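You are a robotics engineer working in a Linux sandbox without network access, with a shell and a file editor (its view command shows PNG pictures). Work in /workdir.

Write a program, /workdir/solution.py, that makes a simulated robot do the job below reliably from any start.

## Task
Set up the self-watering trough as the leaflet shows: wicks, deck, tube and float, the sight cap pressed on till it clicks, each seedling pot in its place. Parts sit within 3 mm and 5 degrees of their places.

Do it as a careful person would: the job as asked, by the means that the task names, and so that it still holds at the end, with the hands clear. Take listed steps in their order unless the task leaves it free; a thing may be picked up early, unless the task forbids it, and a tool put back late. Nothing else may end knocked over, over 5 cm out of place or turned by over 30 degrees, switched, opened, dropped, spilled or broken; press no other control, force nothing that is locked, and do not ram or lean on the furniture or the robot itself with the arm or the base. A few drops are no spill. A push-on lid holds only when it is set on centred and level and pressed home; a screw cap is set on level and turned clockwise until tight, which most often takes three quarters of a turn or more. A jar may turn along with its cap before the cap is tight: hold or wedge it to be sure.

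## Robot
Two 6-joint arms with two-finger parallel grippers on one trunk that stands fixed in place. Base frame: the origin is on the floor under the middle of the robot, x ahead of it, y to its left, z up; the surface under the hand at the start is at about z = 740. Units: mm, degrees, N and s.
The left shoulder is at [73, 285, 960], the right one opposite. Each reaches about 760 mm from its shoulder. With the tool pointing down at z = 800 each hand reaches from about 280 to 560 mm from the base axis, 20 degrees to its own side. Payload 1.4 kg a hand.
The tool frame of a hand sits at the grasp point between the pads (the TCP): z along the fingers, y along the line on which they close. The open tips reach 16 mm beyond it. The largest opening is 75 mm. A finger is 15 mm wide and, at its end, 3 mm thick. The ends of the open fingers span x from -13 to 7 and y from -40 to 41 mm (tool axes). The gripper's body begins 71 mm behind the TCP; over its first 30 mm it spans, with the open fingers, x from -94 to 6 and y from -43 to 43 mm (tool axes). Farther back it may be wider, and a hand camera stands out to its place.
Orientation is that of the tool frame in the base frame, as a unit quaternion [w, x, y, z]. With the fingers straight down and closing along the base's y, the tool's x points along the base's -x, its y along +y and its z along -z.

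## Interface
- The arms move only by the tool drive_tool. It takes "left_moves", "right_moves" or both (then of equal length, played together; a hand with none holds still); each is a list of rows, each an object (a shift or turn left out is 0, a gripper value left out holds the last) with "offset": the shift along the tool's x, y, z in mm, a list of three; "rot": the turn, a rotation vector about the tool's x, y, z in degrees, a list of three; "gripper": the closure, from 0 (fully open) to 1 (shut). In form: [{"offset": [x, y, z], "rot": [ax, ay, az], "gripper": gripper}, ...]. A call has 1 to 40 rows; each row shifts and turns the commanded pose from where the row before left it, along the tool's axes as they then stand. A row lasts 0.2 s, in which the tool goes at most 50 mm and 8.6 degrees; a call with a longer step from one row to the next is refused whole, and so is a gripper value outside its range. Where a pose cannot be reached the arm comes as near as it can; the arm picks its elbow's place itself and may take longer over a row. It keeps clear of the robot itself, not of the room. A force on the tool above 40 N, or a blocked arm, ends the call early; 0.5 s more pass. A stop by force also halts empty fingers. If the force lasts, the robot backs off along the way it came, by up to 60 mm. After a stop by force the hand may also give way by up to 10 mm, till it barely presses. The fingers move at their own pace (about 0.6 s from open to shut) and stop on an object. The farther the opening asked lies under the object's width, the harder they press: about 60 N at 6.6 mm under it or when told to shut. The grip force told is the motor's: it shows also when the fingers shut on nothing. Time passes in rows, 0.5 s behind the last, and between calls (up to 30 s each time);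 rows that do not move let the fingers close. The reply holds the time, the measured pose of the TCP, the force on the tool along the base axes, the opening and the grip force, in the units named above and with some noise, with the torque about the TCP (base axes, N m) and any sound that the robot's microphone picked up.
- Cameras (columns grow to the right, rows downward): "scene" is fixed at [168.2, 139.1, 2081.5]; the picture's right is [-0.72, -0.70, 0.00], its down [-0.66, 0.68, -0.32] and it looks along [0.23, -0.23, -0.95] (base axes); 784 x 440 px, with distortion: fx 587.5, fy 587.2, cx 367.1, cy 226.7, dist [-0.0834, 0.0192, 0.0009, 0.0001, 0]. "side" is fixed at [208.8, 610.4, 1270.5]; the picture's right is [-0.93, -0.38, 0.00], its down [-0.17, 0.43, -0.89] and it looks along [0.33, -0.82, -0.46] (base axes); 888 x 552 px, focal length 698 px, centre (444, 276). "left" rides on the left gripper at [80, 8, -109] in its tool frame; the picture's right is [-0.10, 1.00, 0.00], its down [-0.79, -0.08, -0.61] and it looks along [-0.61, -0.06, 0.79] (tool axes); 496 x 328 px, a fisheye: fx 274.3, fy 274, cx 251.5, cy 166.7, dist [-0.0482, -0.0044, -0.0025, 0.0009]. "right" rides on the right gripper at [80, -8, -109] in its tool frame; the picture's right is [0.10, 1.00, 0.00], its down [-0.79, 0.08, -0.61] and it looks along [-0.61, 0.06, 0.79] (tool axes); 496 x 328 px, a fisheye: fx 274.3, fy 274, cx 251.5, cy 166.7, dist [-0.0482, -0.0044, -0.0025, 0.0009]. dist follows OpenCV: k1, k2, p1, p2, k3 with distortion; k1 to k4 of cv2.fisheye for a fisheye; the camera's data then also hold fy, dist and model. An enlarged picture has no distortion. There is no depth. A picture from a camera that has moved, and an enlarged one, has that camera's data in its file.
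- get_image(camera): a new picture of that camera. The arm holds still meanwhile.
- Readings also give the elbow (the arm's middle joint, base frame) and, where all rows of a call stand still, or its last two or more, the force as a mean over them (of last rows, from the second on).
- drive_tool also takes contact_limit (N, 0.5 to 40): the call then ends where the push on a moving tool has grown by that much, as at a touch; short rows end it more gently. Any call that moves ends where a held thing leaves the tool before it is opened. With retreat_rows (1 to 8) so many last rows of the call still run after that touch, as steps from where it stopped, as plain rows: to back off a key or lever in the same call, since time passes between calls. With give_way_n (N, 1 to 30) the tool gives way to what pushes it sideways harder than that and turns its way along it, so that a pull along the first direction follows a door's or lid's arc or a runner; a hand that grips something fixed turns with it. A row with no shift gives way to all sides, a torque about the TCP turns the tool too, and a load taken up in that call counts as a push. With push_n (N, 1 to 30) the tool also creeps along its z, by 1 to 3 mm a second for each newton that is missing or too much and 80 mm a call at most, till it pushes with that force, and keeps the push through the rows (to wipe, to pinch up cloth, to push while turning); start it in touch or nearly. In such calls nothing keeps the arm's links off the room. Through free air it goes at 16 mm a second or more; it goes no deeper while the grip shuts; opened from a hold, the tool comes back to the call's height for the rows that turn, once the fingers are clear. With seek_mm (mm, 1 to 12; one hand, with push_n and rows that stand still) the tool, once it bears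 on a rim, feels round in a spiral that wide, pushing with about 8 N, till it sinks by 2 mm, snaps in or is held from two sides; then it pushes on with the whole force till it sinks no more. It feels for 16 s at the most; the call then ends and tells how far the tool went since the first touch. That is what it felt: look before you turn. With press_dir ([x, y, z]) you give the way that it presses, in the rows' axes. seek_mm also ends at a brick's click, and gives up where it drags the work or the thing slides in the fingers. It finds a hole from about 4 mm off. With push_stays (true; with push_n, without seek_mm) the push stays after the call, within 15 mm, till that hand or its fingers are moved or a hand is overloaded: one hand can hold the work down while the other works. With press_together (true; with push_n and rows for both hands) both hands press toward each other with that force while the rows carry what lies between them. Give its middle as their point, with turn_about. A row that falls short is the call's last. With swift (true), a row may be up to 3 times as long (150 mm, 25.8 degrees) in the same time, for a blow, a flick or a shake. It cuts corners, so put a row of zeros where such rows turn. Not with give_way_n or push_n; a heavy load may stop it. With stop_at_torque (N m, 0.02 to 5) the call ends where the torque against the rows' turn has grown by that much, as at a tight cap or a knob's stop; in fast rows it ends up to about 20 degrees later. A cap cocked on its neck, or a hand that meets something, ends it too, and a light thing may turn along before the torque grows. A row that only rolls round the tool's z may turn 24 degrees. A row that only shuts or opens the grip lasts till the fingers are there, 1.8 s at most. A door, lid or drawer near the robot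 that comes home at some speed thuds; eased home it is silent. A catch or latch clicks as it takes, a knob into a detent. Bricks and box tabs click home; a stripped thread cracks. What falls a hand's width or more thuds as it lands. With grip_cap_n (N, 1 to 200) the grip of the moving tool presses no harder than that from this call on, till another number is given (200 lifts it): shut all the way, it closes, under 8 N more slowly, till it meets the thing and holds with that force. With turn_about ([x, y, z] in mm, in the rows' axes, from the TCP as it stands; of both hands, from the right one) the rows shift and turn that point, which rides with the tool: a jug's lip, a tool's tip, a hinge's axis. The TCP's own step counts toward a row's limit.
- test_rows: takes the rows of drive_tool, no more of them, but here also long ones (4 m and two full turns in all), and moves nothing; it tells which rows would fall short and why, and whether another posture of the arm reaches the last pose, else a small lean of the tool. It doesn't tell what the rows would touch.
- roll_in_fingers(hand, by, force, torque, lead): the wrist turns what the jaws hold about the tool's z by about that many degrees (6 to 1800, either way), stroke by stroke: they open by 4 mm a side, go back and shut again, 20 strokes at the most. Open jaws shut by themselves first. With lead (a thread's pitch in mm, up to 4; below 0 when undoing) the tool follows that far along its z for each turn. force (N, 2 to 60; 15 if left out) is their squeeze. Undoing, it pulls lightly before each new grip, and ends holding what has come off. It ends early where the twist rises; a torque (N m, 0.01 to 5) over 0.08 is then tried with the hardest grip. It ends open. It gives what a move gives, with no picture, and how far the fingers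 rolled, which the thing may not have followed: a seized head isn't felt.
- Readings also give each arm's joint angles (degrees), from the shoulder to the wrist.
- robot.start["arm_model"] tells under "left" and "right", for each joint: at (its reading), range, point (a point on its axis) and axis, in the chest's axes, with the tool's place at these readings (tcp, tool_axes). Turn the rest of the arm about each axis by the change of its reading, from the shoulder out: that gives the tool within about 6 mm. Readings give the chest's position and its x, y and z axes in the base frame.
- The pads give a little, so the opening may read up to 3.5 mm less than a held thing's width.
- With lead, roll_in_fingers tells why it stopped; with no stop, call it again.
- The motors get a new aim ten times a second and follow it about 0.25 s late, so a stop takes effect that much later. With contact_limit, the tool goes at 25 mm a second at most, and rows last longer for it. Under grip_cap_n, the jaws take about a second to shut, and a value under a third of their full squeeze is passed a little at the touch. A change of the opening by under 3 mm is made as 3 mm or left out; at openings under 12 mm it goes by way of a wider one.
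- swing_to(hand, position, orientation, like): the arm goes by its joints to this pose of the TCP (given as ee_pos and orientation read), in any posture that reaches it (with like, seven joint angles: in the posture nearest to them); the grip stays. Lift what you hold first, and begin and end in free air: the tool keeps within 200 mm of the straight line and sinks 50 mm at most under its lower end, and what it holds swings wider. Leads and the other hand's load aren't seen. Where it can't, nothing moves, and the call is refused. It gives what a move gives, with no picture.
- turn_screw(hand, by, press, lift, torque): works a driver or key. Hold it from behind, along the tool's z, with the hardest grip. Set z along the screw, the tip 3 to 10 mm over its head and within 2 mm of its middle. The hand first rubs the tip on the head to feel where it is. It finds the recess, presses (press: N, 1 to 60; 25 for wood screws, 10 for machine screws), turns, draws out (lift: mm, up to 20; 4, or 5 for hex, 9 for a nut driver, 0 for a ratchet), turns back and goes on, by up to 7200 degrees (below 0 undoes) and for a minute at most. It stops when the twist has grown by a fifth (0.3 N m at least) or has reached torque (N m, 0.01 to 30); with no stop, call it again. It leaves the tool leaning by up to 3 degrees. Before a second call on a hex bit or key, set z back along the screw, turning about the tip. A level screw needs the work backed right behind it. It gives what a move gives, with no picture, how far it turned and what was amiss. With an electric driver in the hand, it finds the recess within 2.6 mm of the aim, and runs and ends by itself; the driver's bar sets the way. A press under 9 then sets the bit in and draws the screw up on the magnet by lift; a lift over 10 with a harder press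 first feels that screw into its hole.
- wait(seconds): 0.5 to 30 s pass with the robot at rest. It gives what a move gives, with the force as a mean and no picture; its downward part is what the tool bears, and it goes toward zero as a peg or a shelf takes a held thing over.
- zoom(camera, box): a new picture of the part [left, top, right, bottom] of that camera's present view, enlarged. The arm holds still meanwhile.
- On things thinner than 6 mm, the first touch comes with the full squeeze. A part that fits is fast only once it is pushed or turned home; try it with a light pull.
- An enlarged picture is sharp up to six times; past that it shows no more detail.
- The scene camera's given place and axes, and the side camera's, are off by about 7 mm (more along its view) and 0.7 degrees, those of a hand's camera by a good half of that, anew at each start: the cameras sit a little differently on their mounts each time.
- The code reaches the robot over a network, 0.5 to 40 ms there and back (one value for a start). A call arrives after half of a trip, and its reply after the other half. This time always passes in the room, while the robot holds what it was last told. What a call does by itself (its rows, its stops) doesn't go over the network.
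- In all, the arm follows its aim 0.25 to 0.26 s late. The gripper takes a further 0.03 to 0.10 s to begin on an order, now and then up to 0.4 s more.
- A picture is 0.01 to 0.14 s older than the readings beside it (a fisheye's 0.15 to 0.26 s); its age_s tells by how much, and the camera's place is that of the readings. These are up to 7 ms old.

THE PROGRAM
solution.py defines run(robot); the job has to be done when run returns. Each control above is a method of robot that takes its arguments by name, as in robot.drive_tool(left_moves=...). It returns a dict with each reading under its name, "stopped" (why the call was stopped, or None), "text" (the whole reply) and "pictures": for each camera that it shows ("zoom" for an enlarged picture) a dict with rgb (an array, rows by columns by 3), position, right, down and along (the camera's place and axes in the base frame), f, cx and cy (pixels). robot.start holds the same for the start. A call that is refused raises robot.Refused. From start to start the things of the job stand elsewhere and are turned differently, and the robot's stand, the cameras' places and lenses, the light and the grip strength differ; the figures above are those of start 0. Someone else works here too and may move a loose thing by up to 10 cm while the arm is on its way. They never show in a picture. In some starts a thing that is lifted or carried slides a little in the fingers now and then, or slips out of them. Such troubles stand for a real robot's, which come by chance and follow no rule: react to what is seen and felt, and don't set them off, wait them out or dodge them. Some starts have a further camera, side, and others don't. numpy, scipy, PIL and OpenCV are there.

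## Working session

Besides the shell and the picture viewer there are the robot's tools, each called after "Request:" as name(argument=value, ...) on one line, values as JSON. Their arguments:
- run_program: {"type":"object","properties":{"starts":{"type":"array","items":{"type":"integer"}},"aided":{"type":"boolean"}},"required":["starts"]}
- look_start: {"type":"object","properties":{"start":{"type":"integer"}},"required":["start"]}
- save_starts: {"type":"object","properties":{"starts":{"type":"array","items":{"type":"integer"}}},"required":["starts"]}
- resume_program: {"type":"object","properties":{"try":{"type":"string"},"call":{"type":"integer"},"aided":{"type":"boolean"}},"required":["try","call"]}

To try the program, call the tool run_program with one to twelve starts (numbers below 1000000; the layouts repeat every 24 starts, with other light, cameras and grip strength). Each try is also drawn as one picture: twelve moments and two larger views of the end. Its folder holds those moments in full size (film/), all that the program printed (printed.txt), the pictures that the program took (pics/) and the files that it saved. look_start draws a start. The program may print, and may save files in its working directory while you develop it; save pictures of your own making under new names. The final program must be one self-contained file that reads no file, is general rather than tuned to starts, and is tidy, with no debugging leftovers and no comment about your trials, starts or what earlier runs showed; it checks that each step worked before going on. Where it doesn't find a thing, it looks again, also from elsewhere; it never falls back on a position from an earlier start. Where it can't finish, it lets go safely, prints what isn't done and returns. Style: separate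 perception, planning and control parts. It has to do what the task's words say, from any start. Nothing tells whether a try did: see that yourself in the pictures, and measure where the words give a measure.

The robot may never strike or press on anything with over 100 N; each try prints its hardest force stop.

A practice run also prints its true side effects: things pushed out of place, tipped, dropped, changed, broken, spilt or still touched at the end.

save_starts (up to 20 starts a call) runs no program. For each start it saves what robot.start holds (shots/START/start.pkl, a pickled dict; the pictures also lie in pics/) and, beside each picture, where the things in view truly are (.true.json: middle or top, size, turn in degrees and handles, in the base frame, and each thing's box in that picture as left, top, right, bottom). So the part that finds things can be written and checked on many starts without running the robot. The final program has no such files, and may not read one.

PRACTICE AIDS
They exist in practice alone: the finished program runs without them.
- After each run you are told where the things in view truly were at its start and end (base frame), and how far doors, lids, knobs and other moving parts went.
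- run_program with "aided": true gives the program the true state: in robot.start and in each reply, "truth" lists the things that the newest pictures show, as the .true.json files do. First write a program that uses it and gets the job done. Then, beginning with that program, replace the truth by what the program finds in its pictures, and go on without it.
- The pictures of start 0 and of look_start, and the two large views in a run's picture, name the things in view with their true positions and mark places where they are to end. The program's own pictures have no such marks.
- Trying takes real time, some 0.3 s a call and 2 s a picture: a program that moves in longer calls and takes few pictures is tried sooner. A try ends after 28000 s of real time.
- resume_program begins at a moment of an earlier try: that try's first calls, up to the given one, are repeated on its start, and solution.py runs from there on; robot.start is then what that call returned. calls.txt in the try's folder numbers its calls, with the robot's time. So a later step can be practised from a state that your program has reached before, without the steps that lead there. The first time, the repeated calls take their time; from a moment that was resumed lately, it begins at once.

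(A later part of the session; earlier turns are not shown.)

View /workdir/v/a.png

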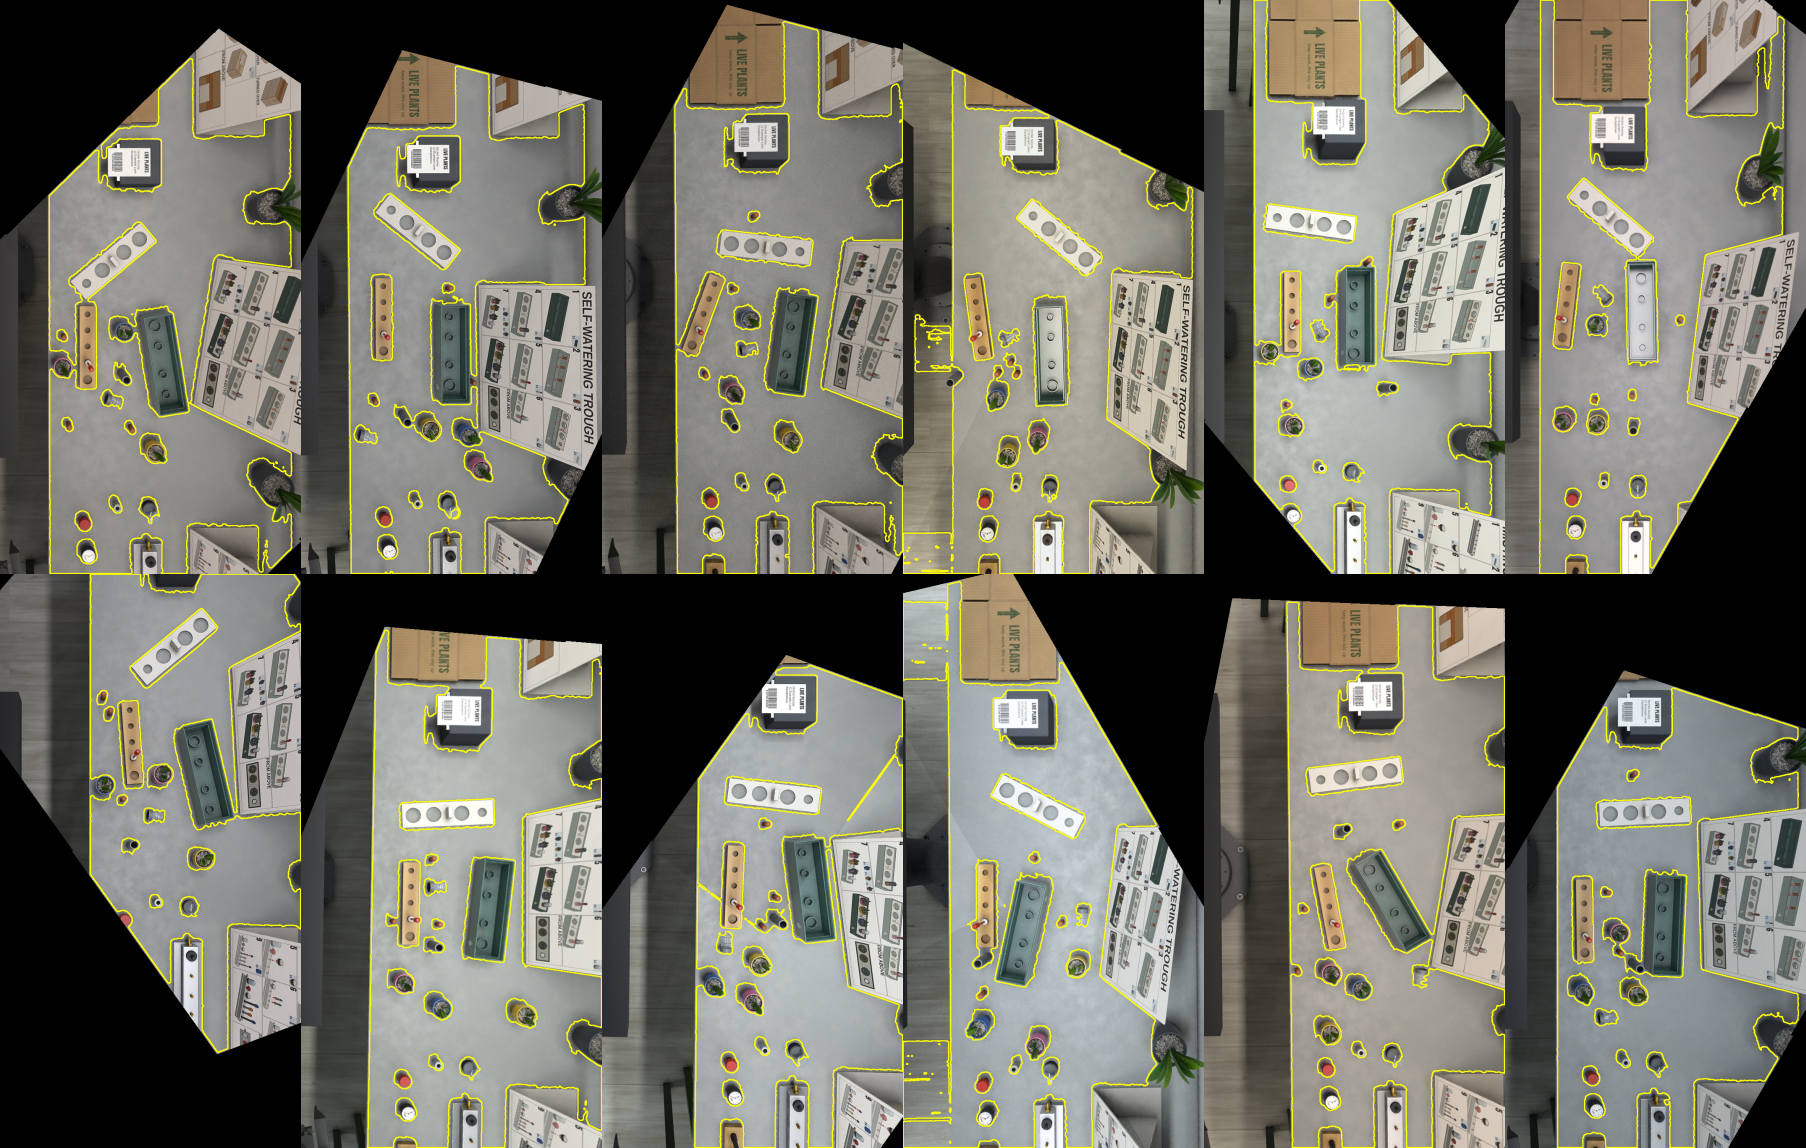

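```bash
cd /workdir; python3 - <<'E'
s=open('src/b_parts.py').read()
s=s.replace('''def wick_shape():''','''def leaflet_shape():
    """The leaning card, from the middle of its lower edge on; x runs along that edge."""
    corners = [(-210, 0, 1), (210, 0, 1), (210, LEAFLET_DEPTH, LEAFLET_TOP), (-210, LEAFLET_DEPTH, LEAFLET_TOP)]
    s = Shape().bound((0, 67, 132), 260).solid(hull(corners + [(x, y + 2, z - 1) for x, y, z in corners]))
    for a, b, inside, step in ((0, 1, (0, 1, 0), 7), (1, 2, (-1, 0, 0), 12), (3, 0, (1, 0, 0), 12)):
        s.line(corners[a], corners[b], inside, ANY, step)
    return s


def wick_shape():''')
s=s.replace('''the deck's thickness
''','''the deck's thickness
LEAFLET_DEPTH, LEAFLET_TOP = 134.0, 265.0
''',1)
s=s.replace('''BLOCK = Kind(''','''LEAFLET = Kind("leaflet", leaflet_shape(), slabs=[(0, 97, 210, 97, 0)])
BLOCK = Kind(''')
open('src/b_parts.py','w').write(s)
s=open('src/e_survey.py').read()
a=s.index("    rgb, depth = np.zeros"); b=s.index("    return View(dict(")
s=s[:a]+'''    total, weight = np.zeros((*size[::-1], 3), np.float32), np.full((*size[::-1], 1), 1e-9, np.float32)
    for view in views:
        lens = np.array([[view.f, 0, view.centre[0]], [0, view.f, view.centre[1]], [0, 0, 1]])
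        H = lens @ view.told[:3, :3].T @ axes @ np.array([[1, 0, -centre[0]], [0, 1, -centre[1]], [0, 0, f]])
        inside = cv2.distanceTransform(np.pad(np.ones(view.size[::-1] - 2, np.uint8), 1), cv2.DIST_L1, 3)
        image, inside = (cv2.warpPerspective(a.astype(np.float32), H, size, flags=cv2.INTER_LINEAR | cv2.WARP_INVERSE_MAP)
                         for a in (view.rgb, inside))
        shared = (inside > 2) & (weight[..., 0] > 4)
        if shared.sum() > 500:
            image *= (total[shared] / weight[shared]).mean(0) / image[shared].mean(0)
        total += image * inside[..., None] ** 2
        weight += inside[..., None] ** 2
    rgb = np.clip(total / weight, 0, 255).astype(np.uint8)
'''+s[b:]
s+='''def lookup(image, pixels):
    x, y = np.moveaxis(np.rint(pixels).astype(int), -1, 0)
    return image[np.clip(y, 0, image.shape[0] - 1), np.clip(x, 0, image.shape[1] - 1)]


def resting_poses(kind, lying):
    """The ways that a part can rest on the table over the origin."""
    if not kind.round:
        return frame(about(2, np.arange(0, 360, 3)), TABLE * UP)
    if not lying:
        return frame(None, TABLE * UP)[None]
    turns = about(2, np.arange(0, 180 if kind.reversible else 360, 10)) @ about(1, 90)
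    return frame(turns, (TABLE + kind.radius) * UP - turns[..., 2] * kind.height / 2)


def sweep(view, eye, shape, poses, spots, plausible, blur):
    """Scores a shape's edges for every pose moved to every spot; gives the best (score, pose) of each neighbourhood.

    `plausible` picks, for a pose, the spots that are worth scoring. `eye` is the camera's pose.
    """
    found, back = [], inv(eye)
    cells = np.unique((spots[:, :2] // 160).astype(int), axis=0, return_inverse=True)[1].ravel()
    for pose in poses:
        worth = plausible(pose, spots)
        for cell in np.unique(cells[worth]):
            here = spots[worth & (cells == cell)]
            middle = here.mean(0)
            T = back @ shifted(pose, middle)
            samples = Samples(view, shape, T, (), self_hiding=False)
            if len(samples) < 8:
                continue
            some = np.linspace(0, len(samples) - 1, min(len(samples), 70)).astype(int)
            pixels = view.project(apply(T, samples.points[some]) + ((here - middle) @ eye[:3, :3])[:, None])
            scores = saturate(view.response(pixels, samples.normals[some], samples.cues[some], blur)).mean(1)
            for _ in range(4):
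                best = scores.argmax()
                found.append((scores[best], shifted(pose, here[best])))
                scores[np.linalg.norm(here - here[best], axis=1) < 15] = -1
    return sorted(found, key=lambda item: -item[0])


class Survey:
    """Finds the parts in a plan view, one after the other, and what else stands on the table."""

    def __init__(self, view, eye):
        self.view, self.eye = view, eye
        self.bare, self.colour = bare_table(view)
        self.unexplained = ~self.bare
        self.known = []

    def pixels(self, points):
        return self.view.project(apply(inv(self.eye), points))

    def explain(self, kind, pose):
        self.known.append((kind.shape, inv(self.eye) @ pose, 0.5))
        self.unexplained &= ~self.silhouette(kind, pose, 0)

    def silhouette(self, kind, pose, margin):
        mask = np.zeros(self.bare.shape, np.uint8)
        cv2.fillConvexPoly(mask, cv2.convexHull(np.rint(self.pixels(apply(pose, kind.corners()))).astype(np.int32)), 1)
        return cv2.dilate(mask, disc(margin)) > 0

    def _plausible(self, kind, pose, spots):
        """A part covers no bare table; a big one has bare table round it, a small one is not yet explained."""
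        def share(mask, points):
            return lookup(mask, self.pixels(apply(pose, points) + spots[worth, None])).mean(1)
        worth = np.ones(len(spots), bool)
        if kind.round:
            axis = np.outer((0.15, 0.4, 0.65), UP * kind.steps[0][1])
            worth[worth] = share(self.small, axis) > 0.3
            worth[worth] = share(self.bare, axis) < 0.5
            return worth
        x, y, a, b, _ = kind.slabs[0]
        inside = np.array([(x + i * (a - 8), y + j * (b - 8), 0) for i in (-1, 0, 1) for j in (-1, 1)])
        round_it = np.array([(x + i * (a + 22), y + j * (b + 22), 0) for i in (-1, -0.5, 0, 0.5, 1) for j in (-1, 1)])
        worth[worth] = share(self.unexplained, inside[:1]) > 0.5
        worth[worth] = share(self.unexplained, inside) > 0.8
        worth[worth] = share(self.unexplained, round_it) < 0.75
        return worth

    def candidates(self, kind, poses, near, within, count):
        """Fits of the part's shape within some distance of a point, the best first."""
        step = 2.0 if kind.round else 5.0
        spots = np.stack(np.meshgrid(np.arange(170, 860, step), np.arange(-760, 760, step), 0.0), -1).reshape(-1, 3)
        spots = spots[np.linalg.norm(spots[:, :2] - near[:2], axis=1) < within]
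        self.small = self.unexplained & ~cv2.morphologyEx(self.unexplained.astype(np.uint8), cv2.MORPH_OPEN, disc(45)).astype(bool)
        close = cv2.dilate((self.small if kind.round else self.unexplained).astype(np.uint8), disc(12))
        spots = spots[lookup(close, self.pixels(spots + TABLE * UP)) > 0]
        rough = sweep(self.view, self.eye, kind.shape, poses, spots, lambda *a: self._plausible(kind, *a), 1.5 if kind.round else 3)
        tried, fits = [], []
        for _, pose in rough:
            if len(tried) < count and all(np.linalg.norm(apply(pose, kind.corners()[0]) - apply(t, kind.corners()[0])) > 14 for t in tried):
                tried.append(pose)
                spread = level_variances(pose, (step, step, 8), (0.6, 0.6, 4))
                fits.append(fit_shape(self.view, kind.shape, inv(self.eye) @ pose, spread, self.known))
        return sorted((f for f in fits if f), key=lambda f: -f.score)


'''
open('src/e_survey.py','w').write(s)
s=open('src/c_edges.py').read()
s=s.replace("def __init__(self, view, shape, T, screens):","def __init__(self, view, shape, T, screens, self_hiding=True):")
s=s.replace("        keep[keep] = ~shape.hides(rows[keep, :3], eye, -0.25)\n","        if self_hiding:\n            keep[keep] = ~shape.hides(rows[keep, :3], eye, -0.25)\n")
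open('src/c_edges.py','w').write(s)
s=open('src/a_geometry.py').read()
s=s.replace('''def blend(A''','''def level_variances(T, shift, turn):
    """The same for deviations along the base's axes, as a twist of the pose T."""
    R = np.kron(np.eye(2), T[:3, :3].T)
    return R @ variances(shift, turn) @ R.T


def blend(A''')
open('src/a_geometry.py','w').write(s)
s=open('src/b_parts.py').read()
s=s.replace('''    def balls(self):''','''    def corners(self):
        """Points whose hull encloses the part."""
        if self.round:
            return np.vstack([ring_points(r, z, n=12) for r, top in self.steps for z in (0, top)])
        return np.array([(x + i * a, y + j * b, z) for x, y, a, b, top in self.slabs
                         for i in (1, -1) for j in (1, -1) for z in (0, top)], float)

    def balls(self):''')
s=s.replace("slabs=[(0, 97, 210, 97, 0)])","slabs=[(0, 67, 210, 67, 0), (0, LEAFLET_DEPTH, 210, 0, LEAFLET_TOP)])")
open('src/b_parts.py','w').write(s)
E
cat > dev/sv2.py <<'E'
from sv import *
import time
KN={'trough leaflet':LEAFLET,'watering trough':TROUGH,'pot deck':DECK,'parts block':BLOCK,'pink seedling pot':POTS['pink'],'yellow seedling pot':POTS['yellow'],'blue seedling pot':POTS['blue'],'level float':FLOAT,'level tube':TUBE,'clay wick':WICK,'sight cap':CAP}
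for s in map(int,sys.argv[1:]):
    D=load(s); v=plan_view([View(t) for t in D['tiles']]); S=Survey(v,v.told); tr=truth(s); out=[]
    near=np.array([500,0,0]); within=900
    for name,kind in KN.items():
        t0=time.time(); poses=resting_poses(kind,kind is CAP)
        if kind is FLOAT: poses=shifted(poses,5*UP)
        if kind is LEAFLET: poses=poses[75:106]
        if kind is BLOCK: poses=poses[:60]
        fits=S.candidates(kind,poses,near,within,8 if kind is WICK else 6)
        Ts=[truth_pose(t) for t in tr if t['name']==name]
        if kind is LEAFLET: Ts=[T@frame(None,(0,-96.5,0)) for T in Ts]
        def ok(f):
            W=S.eye@f.pose
            return '?' if not Ts else '*' if any(np.linalg.norm((W-T)[:2,3])<40 and (kind is BLOCK or (W[:3,2]@T[:3,2]>.9 if kind.round else W[:3,0]@T[:3,0]>.98)) for T in Ts) else ''
        n=3 if kind is WICK else 1
        good=[f for f in fits if ok(f)]; bad=[f for f in fits if not ok(f)]
        out.append(f"{kind.name[:4]} "+'/'.join(f'{f.score*100:.0f}' for f in good[:n])+(f'>{bad[0].score*100:.0f}' if bad else '')+('' if len(good)>=n and (not bad or bad[0].score<good[n-1].score) else '!!!')+(f'[{time.time()-t0:.1f}]' if len(sys.argv)<4 else ''))
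        for f in good[:n]: S.explain(kind,S.eye@f.pose)
        if kind is TROUGH and good: near=(S.eye@good[0].pose)[:3,3]; within=560
    print(s,' '.join(out),flush=True)
E
cd dev; time python3 sv2.py 0 5
```

```text
0 leaf 70[1.7] trou 63>56[3.9] deck 71>50[1.5] part 58>37[0.8] pink 51>12[0.5] yell 46>12[0.5] blue 54>9[0.4] floa >28!!![0.5] tube 53>28[0.5] wick 65/61/59>25[0.4] sigh 41>30[3.9]
5 leaf 67[1.5] trou 41>40[3.6] deck 69>49[1.9] part 59[1.1] pink 55>12[0.4] yell 55>16[0.4] blue 4>5!!![0.4] floa >43!!![0.4] tube 46>37[0.4] wick 63/62/61>32[0.3] sigh >26!!![2.5]
real	0m28.298s
user	0m29.946s
sys	0m0.292s
```

```bash
cd /workdir/dev; cat > t9.py <<'E'
from sv import *
ims=[]
for s in range(24):
    D=load(s); v=plan_view([View(t) for t in D['tiles']]); bare,rel=bare_table(v)
    for n in('sight cap','blue seedling pot','level tube'):
        t=[t for t in truth(s) if t['name']==n][0]; p=v.project(apply(inv(v.told),t['centre'])).astype(int)
        im=v.rgb[p[1]-45:p[1]+45,p[0]-45:p[0]+45,::-1].copy(); b=bare[p[1]-45:p[1]+45,p[0]-45:p[0]+45]
        im=cv2.resize(im,None,fx=2,fy=2,interpolation=cv2.INTER_CUBIC); cs,_=cv2.findContours(cv2.resize(b.astype(np.uint8),None,fx=2,fy=2),cv2.RETR_LIST,cv2.CHAIN_APPROX_NONE); cv2.drawContours(im,cs,-1,(0,255,255),1)
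        cv2.putText(im,str(s),(3,15),0,.5,(0,0,255)); ims.append(im)
grid(ims[:54],9)
E
python3 t9.py
```

```text
(no output)
```

View /workdir/v/a.png

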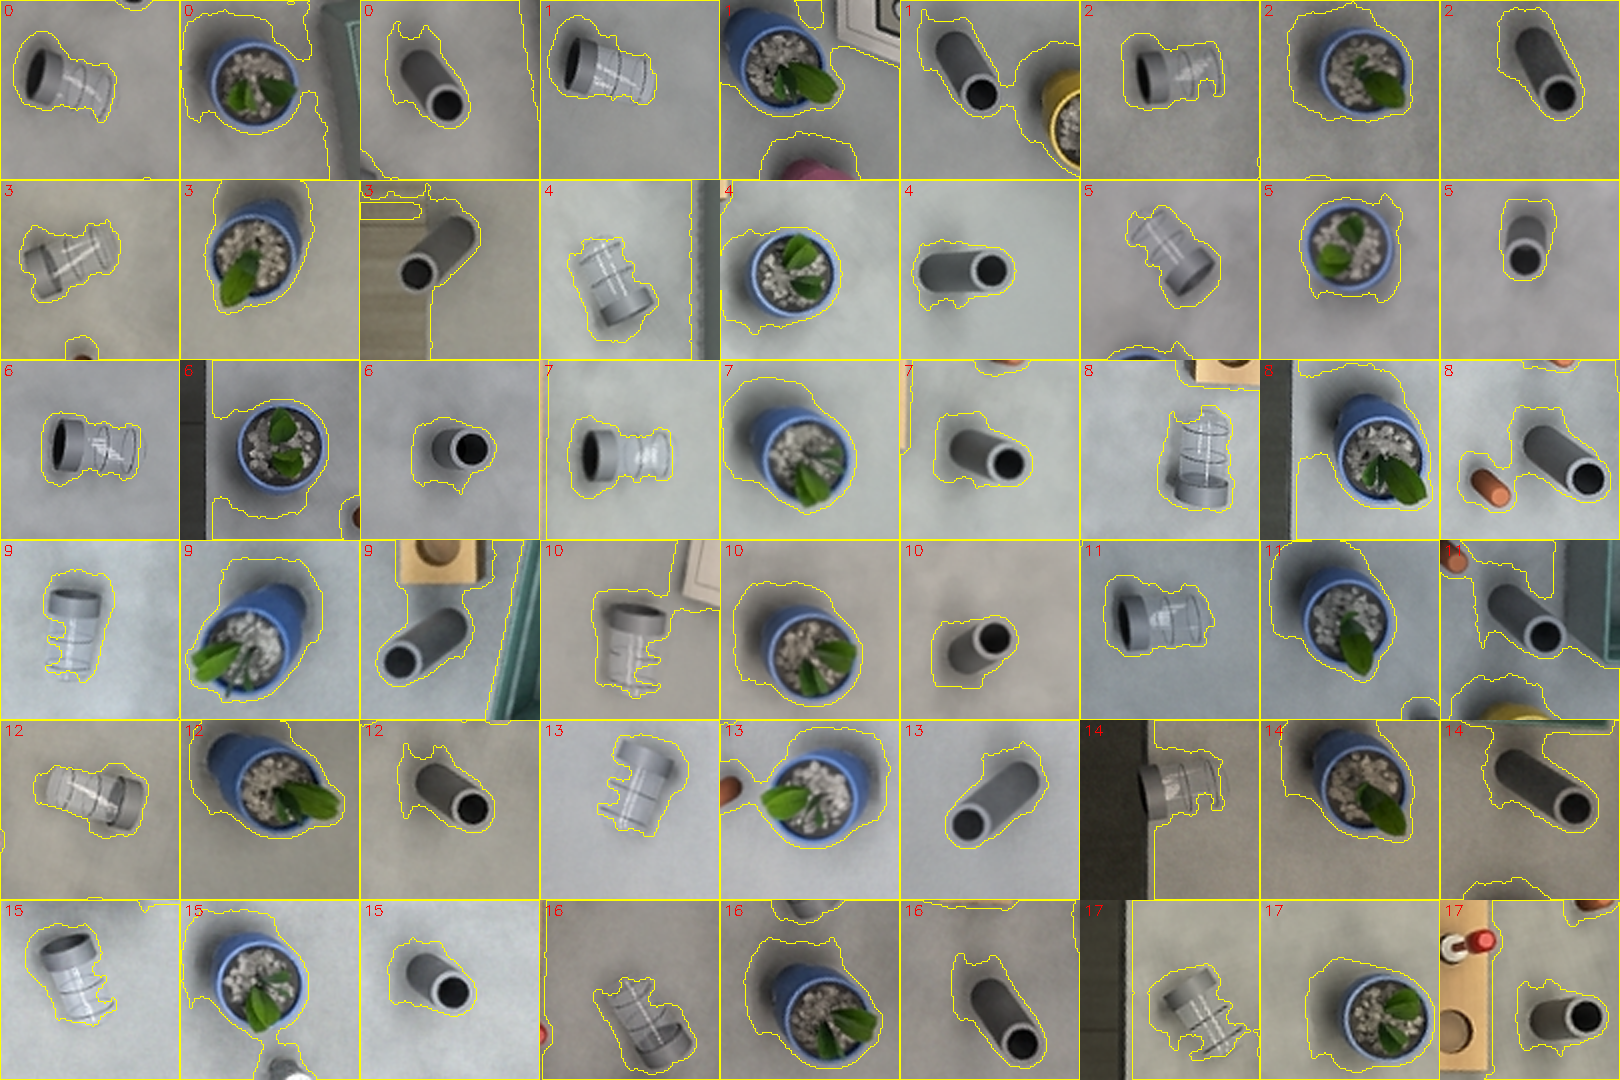

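```bash
cd /workdir/dev; cat > t9.py <<'E'
from sv import *
s=5
D=load(s); v=plan_view([View(t) for t in D['tiles']]); S=Survey(v,v.told)
kind=POTS['blue']; near=np.array([500,0,0.])
print([(round(f.score,2),(S.eye@f.pose)[:3,3]) for f in S.candidates(kind,resting_poses(kind,False),near,600,6)])
t=[t for t in truth(s) if 'blue' in t['name']][0]; T=truth_pose(t)
f=fit_shape(v,kind.shape,inv(S.eye)@T,level_variances(T,(10,10,8),(.6,.6,1))); print(f.score,(S.eye@f.pose)[:3,3],S.eye[:3,3],t['centre'])
E
python3 t9.py
```

```text
[(np.float64(0.2), array([ 367.95, -390.92,  730.74])), (np.float64(0.09), array([837.42, 434.91, 733.44])), (np.float64(0.08), array([476.21, 116.1 , 738.15])), (np.float64(0.07), array([433.98, 153.62, 735.52])), (np.float64(0.07), array([375.93, 203.7 , 735.78])), (np.float64(0.01), array([ 479.72, -585.57,  749.09]))]
0.48716946412202244 [ 366.97 -112.46  753.5 ] [ 480.1 -198.8 1791.7] [368.0, -126.0, 787.0]
```

```bash
cd /workdir; python3 - <<'E'
s=open('src/c_edges.py').read()
s=s.replace(", self_hiding=True):","):").replace("        if self_hiding:\n            keep[keep] = ~shape","        keep[keep] = ~shape")
open('src/c_edges.py','w').write(s)
s=open('src/e_survey.py').read()
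s=s.replace(", (), self_hiding=False)",", ())").replace("sweep(self.view, self.eye, kind.shape,","sweep(self.view, self.eye, kind.far_shape,").replace("fit_shape(self.view, kind.shape,","fit_shape(self.view, kind.far_shape,")
s=s.replace("np.arange(0, 360, 3)), TABLE","np.arange(0, 360, 4)), TABLE")
s=s.replace('''        self.unexplained &= ~self.silhouette(kind, pose, 0)
''','''        if kind is not BLOCK:
            self.unexplained &= ~self.silhouette(kind, pose, 0)
''')
open('src/e_survey.py','w').write(s)
s=open('src/b_parts.py').read()
s=s.replace("def cap_shape():\n",'def cap_shape(line):\n    """The collar and the two rings on the glass, which look `line` mm wide."""\n').replace("z + side * 0.37","z + side * line / 2")
s=s.replace("squeeze=15, reversible=False):","squeeze=15, reversible=False, far_shape=None):").replace("        self.round = bool(steps)\n","        self.round, self.far_shape = bool(steps), far_shape or shape\n")
s=s.replace('Kind("sight cap", cap_shape(),','Kind("sight cap", cap_shape(0.74),').replace("steps=[(15, 50)], squeeze=35)","steps=[(15, 50)], squeeze=35,\n           far_shape=cap_shape(3.4))")
open('src/b_parts.py','w').write(s)
E
cd dev; sed -i 's/poses\[75:106\]/poses[56:80]/; s/poses\[:60\]/poses[:45]/' sv2.py; (python3 sv2.py $(seq 0 11) > /tmp/a.txt & python3 sv2.py $(seq 12 23) > /tmp/b.txt; wait); cat /tmp/a.txt /tmp/b.txt
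```

```text
0 leaf 69 trou 63>56 deck 71>50 part 58>37 pink 51>13 yell 46>17 blue 54>13 floa 54>29 tube 53>28 wick 64/61/56>24 sigh 48>34
1 leaf 61 trou 56>49 deck 71>50 part 60 pink 44>19 yell 49>17 blue 48>9 floa 55>25 tube 55>34 wick 67/66/62>30 sigh 48>27
2 leaf 75 trou 53>48 deck 72>51 part 59>31 pink 49>16 yell 42>15 blue 49>13 floa 53>26 tube 49>34 wick 61/57/56>26 sigh 51>27
3 leaf 43 trou 55>49 deck 71>50 part 53>24 pink 40>12 yell 34>16 blue 46>13 floa 55>19 tube 53>29 wick 65/64/63>33 sigh >32!!!
4 leaf 65 trou 55>49 deck 69>48 part 59>32 pink 53>17 yell 52>15 blue 55>12 floa 50>35 tube 50>30 wick 61/55/53>33 sigh >29!!!
5 leaf 67 trou 42>40 deck 70>49 part 59>10 pink 55>12 yell 55>15 blue 49>13 floa 52>50 tube 46>36 wick 63/62/61>32 sigh 39>30
6 leaf 72 trou 57>52 deck 74>53 part 62 pink 59>18 yell 63>11 blue 60>14 floa 58>35 tube 50>32 wick 70/70/68>34 sigh 52>36
7 leaf 73 trou 53>49 deck 72>51 part 54>24 pink 51>11 yell 43>10 blue 46>7 floa 47>31 tube 46>15 wick 61/54/52>31 sigh 49>31
8 leaf 76 trou 64>56 deck 70>50 part 54>26 pink 49>11 yell 55>15 blue 49>15 floa 58>19 tube 60>32 wick 70/69/68>36 sigh >26!!!
9 leaf 61 trou 55>48 deck 69>49 part 47>32 pink 47>14 yell 58>12 blue 46>15 floa 56>25 tube 54>27 wick 64/62/56>28 sigh 42>33
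10 leaf 72 trou 60>53 deck 72>51 part 57 pink 49>13 yell 47>17 blue 50>9 floa 63>46 tube 48>29 wick 67/65/60>30 sigh 38>55!!!
11 leaf 74 trou 59>53 deck 73>52 part 60>36 pink 61>17 yell 54>15 blue 52>9 floa 52>26 tube 57>32 wick 62/61/56>33 sigh 48>28
12 leaf 75>76!!! trou 56>50 deck 72>51 part 52 pink 47>13 yell 45>15 blue 48>10 floa 57>24 tube 57>29 wick 67/66/65>32 sigh >34!!!
13 leaf 69 trou 52>47 deck >17!!! part 50>23 pink 51>11 yell 59>10 blue 50>15 floa 73>23 tube 52>27 wick 66/64/64>30 sigh >22!!!
14 leaf 77 trou 57>53 deck 75>53 part 47>26 pink 52>14 yell 46>15 blue 51>10 floa 55>29 tube 56>33 wick 65/64/59>34 sigh >25!!!
15 leaf 71 trou 53>48 deck 70>50 part 59>24 pink 52>13 yell 56>16 blue 51>9 floa 63>45 tube 52>18 wick 67/67/63>32 sigh 45>45!!!
16 leaf 74>76!!! trou 63>56 deck 73>52 part 54>34 pink 46>17 yell 46>13 blue 47>9 floa 56>20 tube 59>30 wick 66/65/64>25 sigh >24!!!
17 leaf 78 trou 60>54 deck 71>52 part 50 pink 48>13 yell 42>14 blue 52>7 floa 57>22 tube 57>16 wick 67/66/66>32 sigh 49>22
18 leaf 74 trou 65>59 deck 73>52 part 49 pink 50>15 yell 49>13 blue 49>13 floa 53>24 tube 54>19 wick 64/61/61>27 sigh 43>23
19 leaf 72 trou 50>45 deck 73>52 part 55>34 pink 46>19 yell 46>15 blue 49>8 floa 64>43 tube 51>36 wick 66/62/57>32 sigh 38>47!!!
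20 leaf 84 trou 51>46 deck 71>51 part 61>29 pink 58>24 yell 52>17 blue 55>16 floa 54>41 tube 50>37 wick 67/67/65>31 sigh >30!!!
21 leaf 75 trou 60>55 deck 72>51 part 57>29 pink 51>22 yell 46>11 blue 48>8 floa 73>45 tube 57>37 wick 69/69/63>31 sigh 48>33
22 leaf 72 trou 63>55 deck 69>49 part 56>30 pink 51>12 yell 40>16 blue 49>14 floa 56>41 tube 55>35 wick 70/64/63>25 sigh >24!!!
23 leaf 74 trou 66>58 deck 72>52 part 60 pink 46>19 yell 42>17 blue 47>17 floa 58>19 tube 56>17 wick 70/69/68>23 sigh 46>31
```

```bash
cd /workdir/dev; cat > t9.py <<'E'
from sv import *
ims=[]
for s in (3,4,8,12,13,14,16,20,22):
    D=load(s); v=plan_view([View(t) for t in D['tiles']]); S=Survey(v,v.told)
    t=[t for t in truth(s) if 'cap' in t['name']][0]; T=truth_pose(t)
    f=fit_shape(v,CAP.far_shape,inv(S.eye)@T,level_variances(T,(10,10,8),(.6,.6,2)))
    fits=S.candidates(CAP,resting_poses(CAP,True),np.array(t['centre']),60,6)
    print(s,round(f.score,2),(S.eye@f.pose)[:3,3]-T[:3,3],[(round(g.score,2),int(angle_between((S.eye@g.pose)[:3,2],T[:3,2]))) for g in fits])
    p=v.project(apply(inv(v.told),t['centre'])).astype(int)
    for g in (f,)+tuple(fits[:1]):
        ims.append(draw(v,[(CAP.far_shape,g.pose,(0,255,255))],3)[3*(p[1]-45):3*(p[1]+45),3*(p[0]-45):3*(p[0]+45)])
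grid(ims,6)
E
python3 t9.py
```

```text
3 0.37 [-10.58   8.33   1.51] [(np.float64(0.35), 0), (np.float64(0.17), 90), (np.float64(0.14), 85), (np.float64(0.12), 77), (np.float64(0.12), 40), (np.float64(0.11), 118)]
4 0.37 [-9.66 -2.19 -9.2 ] [(np.float64(0.37), 1), (np.float64(0.19), 177), (np.float64(0.19), 84), (np.float64(0.12), 9), (np.float64(0.1), 2), (np.float64(0.08), 115)]
8 0.44 [17.18 -0.65  6.84] [(np.float64(0.42), 0), (np.float64(0.16), 98), (np.float64(0.15), 86), (np.float64(0.15), 1), (np.float64(0.12), 164), (np.float64(0.11), 111)]
12 0.43 [-1.31 10.89  4.26] [(np.float64(0.4), 1), (np.float64(0.19), 101), (np.float64(0.18), 107), (np.float64(0.18), 104), (np.float64(0.18), 169), (np.float64(0.14), 94)]
13 0.36 [ 7.07  9.37 15.96] [(np.float64(0.34), 1), (np.float64(0.19), 177), (np.float64(0.16), 2), (np.float64(0.15), 1), (np.float64(0.12), 71), (np.float64(0.1), 93)]
14 0.44 [ 7.26 13.97 -0.28] [(np.float64(0.42), 2), (np.float64(0.34), 1), (np.float64(0.19), 84), (np.float64(0.18), 178), (np.float64(0.17), 6), (np.float64(0.14), 92)]
16 0.42 [  3.66 -11.8   11.64] [(np.float64(0.38), 0), (np.float64(0.2), 70), (np.float64(0.19), 94), (np.float64(0.18), 131), (np.float64(0.18), 176), (np.float64(0.14), 153)]
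20 0.42 [-8.7  -3.18 -3.17] [(np.float64(0.41), 2), (np.float64(0.2), 82), (np.float64(0.18), 81), (np.float64(0.16), 83), (np.float64(0.16), 87), (np.float64(0.12), 94)]
22 0.4 [-5.93 -8.04  4.34] [(np.float64(0.21), 86), (np.float64(0.2), 84), (np.float64(0.18), 96), (np.float64(0.16), 103), (np.float64(0.16), 103), (np.float64(0.16), 103)]
```

View /workdir/v/a.png

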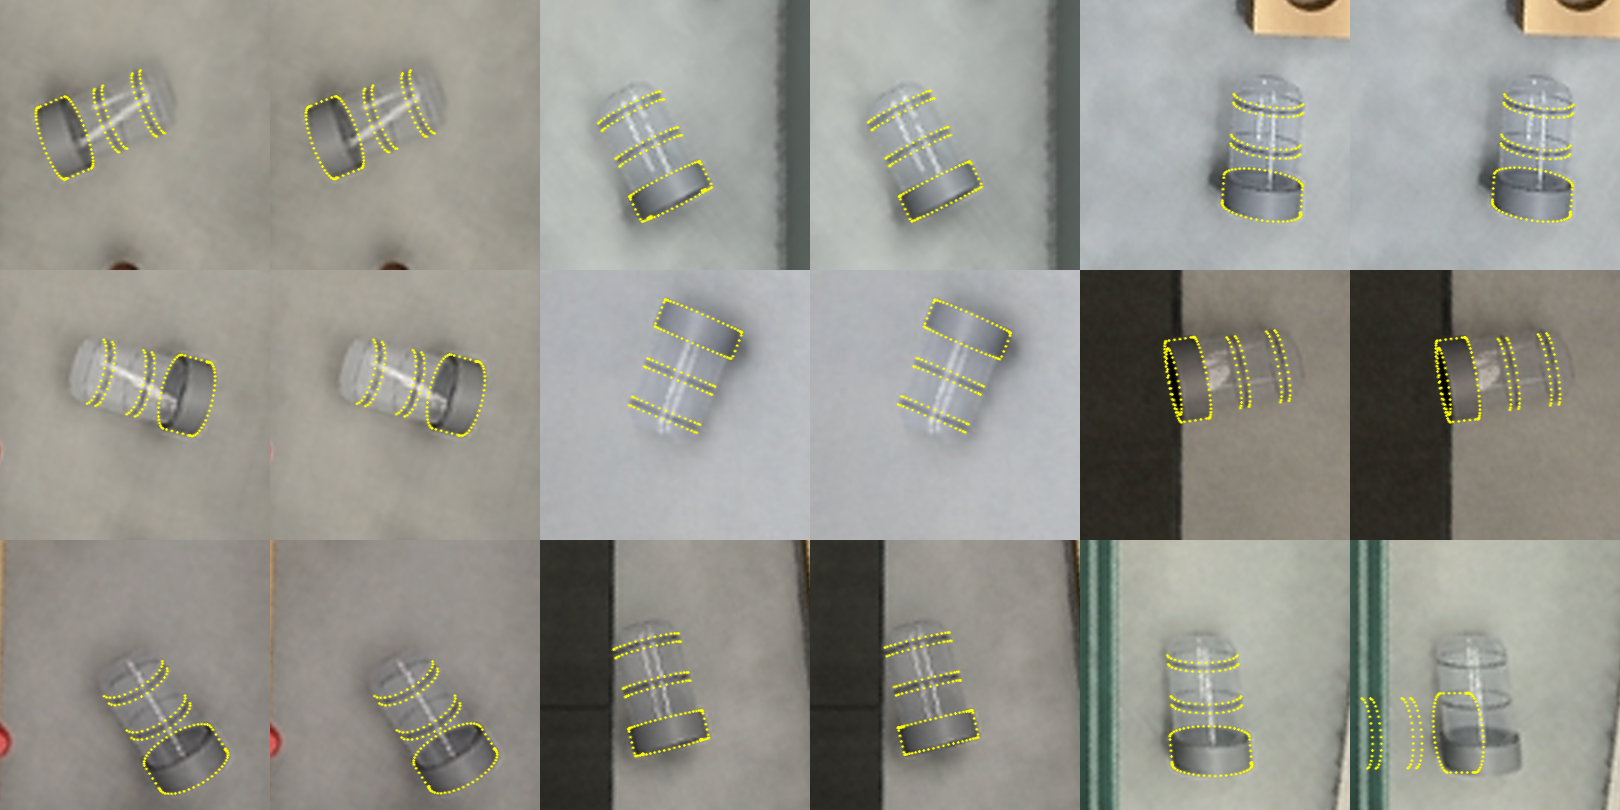

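```bash
cd /workdir; python3 - <<'E'
s=open('src/e_survey.py').read()
a=s.index("class Survey:")
s=s[:a]+'''def opened(mask, radius):
    return cv2.morphologyEx(mask.astype(np.uint8), cv2.MORPH_OPEN, disc(radius)) > 0


class Survey:
    """Finds parts in a plan view, one after the other; what is left over is clutter."""

    def __init__(self, view, eye):
        self.view, self.eye = view, eye
        self.bare, self.colour = bare_table(view)
        self.unexplained = ~self.bare
        self.known = []

    def pixels(self, points):
        return self.view.project(apply(inv(self.eye), points))

    def silhouette(self, kind, pose, margin):
        mask = np.zeros(self.bare.shape, np.uint8)
        cv2.fillConvexPoly(mask, cv2.convexHull(np.rint(self.pixels(apply(pose, kind.corners()))).astype(np.int32)), 1)
        return cv2.dilate(mask, disc(margin)) > 0

    def explain(self, kind, pose):
        self.known.append((kind.shape, inv(self.eye) @ pose, 0.5))
        self.unexplained &= ~self.silhouette(kind, pose, 4)

    def _plausible(self, kind, mask, pose, spots):
        """A part lies where the mask is; a big one also has free table round it."""
        def share(points):
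            return lookup(mask, self.pixels(apply(pose, points) + spots[worth, None])).mean(1)
        worth = np.ones(len(spots), bool)
        if kind.round:
            return share(np.outer((0.1, 0.3, 0.6, 0.9), UP * kind.steps[0][1])) > 0.4
        x, y, a, b, _ = kind.slabs[0]
        inside = np.array([(x + i * (a - 3), y + j * (b - 3), 0) for i in (0, -1, -0.5, 0.5, 1) for j in (-1, 1)])
        worth[worth] = share(inside[:2]) > 0
        worth[worth] = share(inside) > 0.65
        worth[worth] = share(inside + np.sign(inside - (x, y, 0)) * 25) < 0.75
        return worth

    def candidates(self, kind, poses, near, within):
        """Fits of the part's shape within some distance of a point, the best first."""
        mask = opened(self.unexplained, 3) & ~opened(self.unexplained, 50) if kind.round else self.unexplained
        step = 2.0 if kind.round else 5.0
        spots = np.stack(np.meshgrid(np.arange(170, 860, step), np.arange(-760, 760, step), 0.0), -1).reshape(-1, 3)
        spots = spots[np.linalg.norm(spots[:, :2] - near[:2], axis=1) < within]
        spots = spots[lookup(cv2.dilate(mask.astype(np.uint8), disc(30)), self.pixels(spots + TABLE * UP)) > 0]
        rough = sweep(self.view, self.eye, kind.far_shape, poses, spots,
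                      lambda *a: self._plausible(kind, mask, *a), 1.5 if kind.round else 3)
        tried, fits = np.zeros((0, 2, 3)), []
        for _, pose in rough:
            marks = apply(pose, [UP * kind.height / 2, kind.corners()[0]])
            apart = np.linalg.norm(tried - marks, axis=2)
            if len(tried) < (20 if kind.round else 6) and (apart[:, 0] < 25).sum() < 3 and (apart[:, 1] > 12).all():
                tried = np.vstack([tried, marks[None]])
                spread = level_variances(pose, (step, step, 8), (0.6, 0.6, 4))
                fits.append(fit_shape(self.view, kind.far_shape, inv(self.eye) @ pose, spread, self.known))
        return sorted((f for f in fits if f and f.seen > 0.4), key=lambda f: -f.score)


'''
open('src/e_survey.py','w').write(s)
s=open('src/c_edges.py').read()
s=s.replace('''        for other, pose, grow in screens:
''','''        unscreened = keep.sum()
        for other, pose, grow in screens:
''').replace('''        rows, X = rows[keep], X[keep]
''','''        self.seen = keep.sum() / max(unscreened, 1)
        rows, X = rows[keep], X[keep]
''').replace('''    def __init__(self, pose, info, pull, found, count, score):
        self.pose, self.info, self.pull = pose, info, pull
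        self.found, self.count, self.score = found, count, score
''','''    def __init__(self, pose, info, pull, samples, found, score):
        self.pose, self.info, self.pull = pose, info, pull
        self.count, self.seen = len(samples), samples.seen      # edge samples, and the share that nothing screens
        self.found, self.score = found, score                   # the share that lies on edges, and how well
''').replace("A.T @ (weight * left), found, len(samples), score)","A.T @ (weight * left), samples, found, score)")
open('src/c_edges.py','w').write(s)
s=open('dev/sv2.py').read()
s=s.replace("'level float':FLOAT,'level tube':TUBE,'clay wick':WICK,","'level tube':TUBE,'clay wick':WICK,'level float':FLOAT,").replace(",within,8 if kind is WICK else 6)",",within)")
s=s.replace("        for f in good[:n]: S.explain(kind,S.eye@f.pose)\n","""        if kind is WICK:
            u=[]
            for f in good:
                if all(np.linalg.norm((f.pose-g.pose)[:2,3])>10 for g in u): u.append(f)
            good=u; out[-1]+=f'({len(u)})'
        if kind is BLOCK: blk=good[0]; continue
        if kind is FLOAT: S.explain(BLOCK,S.eye@blk.pose)
        for f in good[:n]: S.explain(kind,S.eye@f.pose)
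""")
open('dev/sv2.py','w').write(s)
E
cd dev; time (python3 sv2.py $(seq 0 11) > /tmp/a.txt & python3 sv2.py $(seq 12 23) > /tmp/b.txt; wait); cat /tmp/a.txt /tmp/b.txt | cut -d' ' -f1-9,16-
```

```text
0 leaf 69 trou 63>56 deck 71>50 part 58>37 tube 53>28 wick 64/62/61>42(6) floa 52>29 sigh 48>30
1 leaf 61 trou 56>49 deck 71>50 part 60>39 tube 55>30 wick 67/66/62>53(5) floa 54>26 sigh 48>29
2 leaf 75 trou 53>48 deck 72>51 part 59>37 tube 49>30 wick 61/57/56>48(3) floa 52>26 sigh 51>26
3 leaf 43 trou 55>49 deck 71>50 part 53>34 tube 53>27 wick 65/64/63>45(3) floa 53>22 sigh >31!!!
4 leaf 86 trou 55>49 deck 69>48 part 59>25 tube 50>30 wick 61/55/53>47(5) floa 50>22 sigh 37>29
5 leaf 67 trou 42>40 deck 70>49 part 59>35 tube 46>29 wick 63/62/61>37(3) floa 48>43 sigh 39>23
6 leaf 72 trou 57>52 deck 74>53 part 62>36 tube 50>32 wick 70/70/69>53(4) floa 56>33 sigh 52>36
7 leaf 73 trou 53>49 deck 72>51 part 54>34 tube 46>21 wick 61/54/52>39(3) floa 44>30 sigh 49>25
8 leaf 55 trou 64>56 deck >20!!! part 54>35 tube 60>27 wick 70/69/69>52(4) floa 55>21 sigh 42>24
9 leaf 69 trou 55>48 deck 69>49 part 47>34 tube 54>27 wick 64/62/60>46(5) floa 53>25 sigh 42>33
10 leaf 72 trou 60>53 deck 72>51 part 57 tube 48>28 wick 67/65/62>48(4) floa 55>27 sigh 38>31
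11 leaf 74 trou 59>53 deck 73>52 part 60>36 tube 57>28 wick 62/61/61>46(3) floa 52>26 sigh 48>28
12 leaf 75>76!!! trou 56>50 deck 72>51 part 52>33 tube 57>27 wick 67/67/66>47(6) floa 53>21 sigh >28!!!
13 leaf 66 trou 52>47 deck 69>49 part 50>32 tube 52>23 wick 66/64/64>45(4) floa 55>16 sigh 34>26
14 leaf 77 trou 57>53 deck 75>53 part 47>34 tube 56>28 wick 66/65/64>49(4) floa 52>27 sigh 42>25
15 leaf 71 trou 53>48 deck 70>50 part 59>32 tube 52>30 wick 67/67/63>57(4) floa 55>26 sigh 45>30
16 leaf 74>81!!! trou 63>56 deck 73>52 part 54>39 tube 59>26 wick 66/66/65>45(3) floa 51>21 sigh 38>27
17 leaf 79 trou 60>54 deck 71>52 part 50 tube 57>26 wick 67/66/66>50(4) floa 54>23 sigh 49>32
18 leaf 74 trou 65>59 deck 73>52 part 49 tube 54>26 wick 64/61/61>27(6) floa 47>22 sigh 43>23
19 leaf 72 trou 51>45 deck 73>52 part 55>25 tube 51>29 wick 66/62/60>53(3) floa 56>22 sigh 38>33
20 leaf 84 trou 51>46 deck 71>51 part 61 tube 50>33 wick 67/67/65>56(3) floa 58>40 sigh 40>24
21 leaf 75 trou 60>55 deck 72>51 part 57>29 tube 57>31 wick 69/69/63>62(4) floa 72>31 sigh 48>31
22 leaf 72 trou 63>55 deck 69>49 part 56 tube 55>28 wick 70/65/64>50(3) floa 53>29 sigh >24!!!
23 leaf 74 trou 66>58 deck 72>52 part 60>38 tube 56>25 wick 70/69/69>53(5) floa 53>22 sigh 46>25
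real	4m56.378s
user	9m40.389s
sys	0m0.774s
```

```bash
cd /workdir; cat >> src/e_survey.py <<'E'
E
cd dev; cat > t9.py <<'E'
from sv import *
import cProfile,pstats
ims=[]
for s in (3,12,22):
    D=load(s); v=plan_view([View(t) for t in D['tiles']]); S=Survey(v,v.told)
    t=[t for t in truth(s) if 'cap' in t['name']][0]; T=truth_pose(t)
    f=fit_shape(v,CAP.far_shape,inv(S.eye)@T,level_variances(T,(10,10,8),(.6,.6,2)))
    W=S.eye@f.pose; c=apply(W,(0,0,25)); spots=np.array([(c[0]+i,c[1]+j,0) for i in range(-10,11,2) for j in range(-10,11,2)],float)
    poses=resting_poses(CAP,True)
    r=sweep(v,S.eye,CAP.far_shape,poses,spots,lambda p,s:np.ones(len(s),bool),1.5); print(s,[(round(float(a),2),int(angle_between(p[:3,2],T[:3,2]))) for a,p in r[:6]])
    pr=cProfile.Profile(); pr.enable()
    fits=S.candidates(CAP,poses,np.array([550,-150,0]),560); pr.disable()
pstats.Stats(pr).sort_stats('cumtime').print_stats(12)
E
python3 t9.py | cut -c1-150 | grep -v '^$'
```

```text
3 [(0.23, 2), (0.12, 8), (0.1, 12), (0.1, 82), (0.09, 72), (0.08, 97)]
12 [(0.2, 5), (0.2, 5), (0.16, 164), (0.15, 174), (0.14, 174), (0.13, 15)]
22 [(0.23, 4), (0.19, 6), (0.15, 74), (0.15, 84), (0.12, 14), (0.1, 93)]
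         1203241 function calls (1199811 primitive calls) in 6.462 seconds
   Ordered by: cumulative time
   List reduced from 254 to 12 due to restriction <12>
   ncalls  tottime  percall  cumtime  percall filename:lineno(function)
        1    0.021    0.021    6.462    6.462 /tmp/whole.py:989(candidates)
        1    0.610    0.610    5.172    5.172 /tmp/whole.py:924(sweep)
     1297    1.506    0.001    2.847    0.002 /tmp/whole.py:565(response)
     5142    0.887    0.000    0.887    0.000 /tmp/whole.py:547(project)
       20    0.002    0.000    0.825    0.041 /tmp/whole.py:702(fit_shape)
     1033    0.109    0.000    0.785    0.001 /tmp/whole.py:588(__init__)
     5296    0.769    0.000    0.769    0.000 {built-in method numpy._core._multiarray_umath.c_einsum}
       20    0.088    0.004    0.638    0.032 /tmp/whole.py:632(search_poses)
       36    0.000    0.000    0.555    0.015 /tmp/whole.py:997(<lambda>)
       36    0.001    0.000    0.555    0.015 /tmp/whole.py:975(_plausible)
       36    0.107    0.003    0.554    0.015 /tmp/whole.py:977(share)
```

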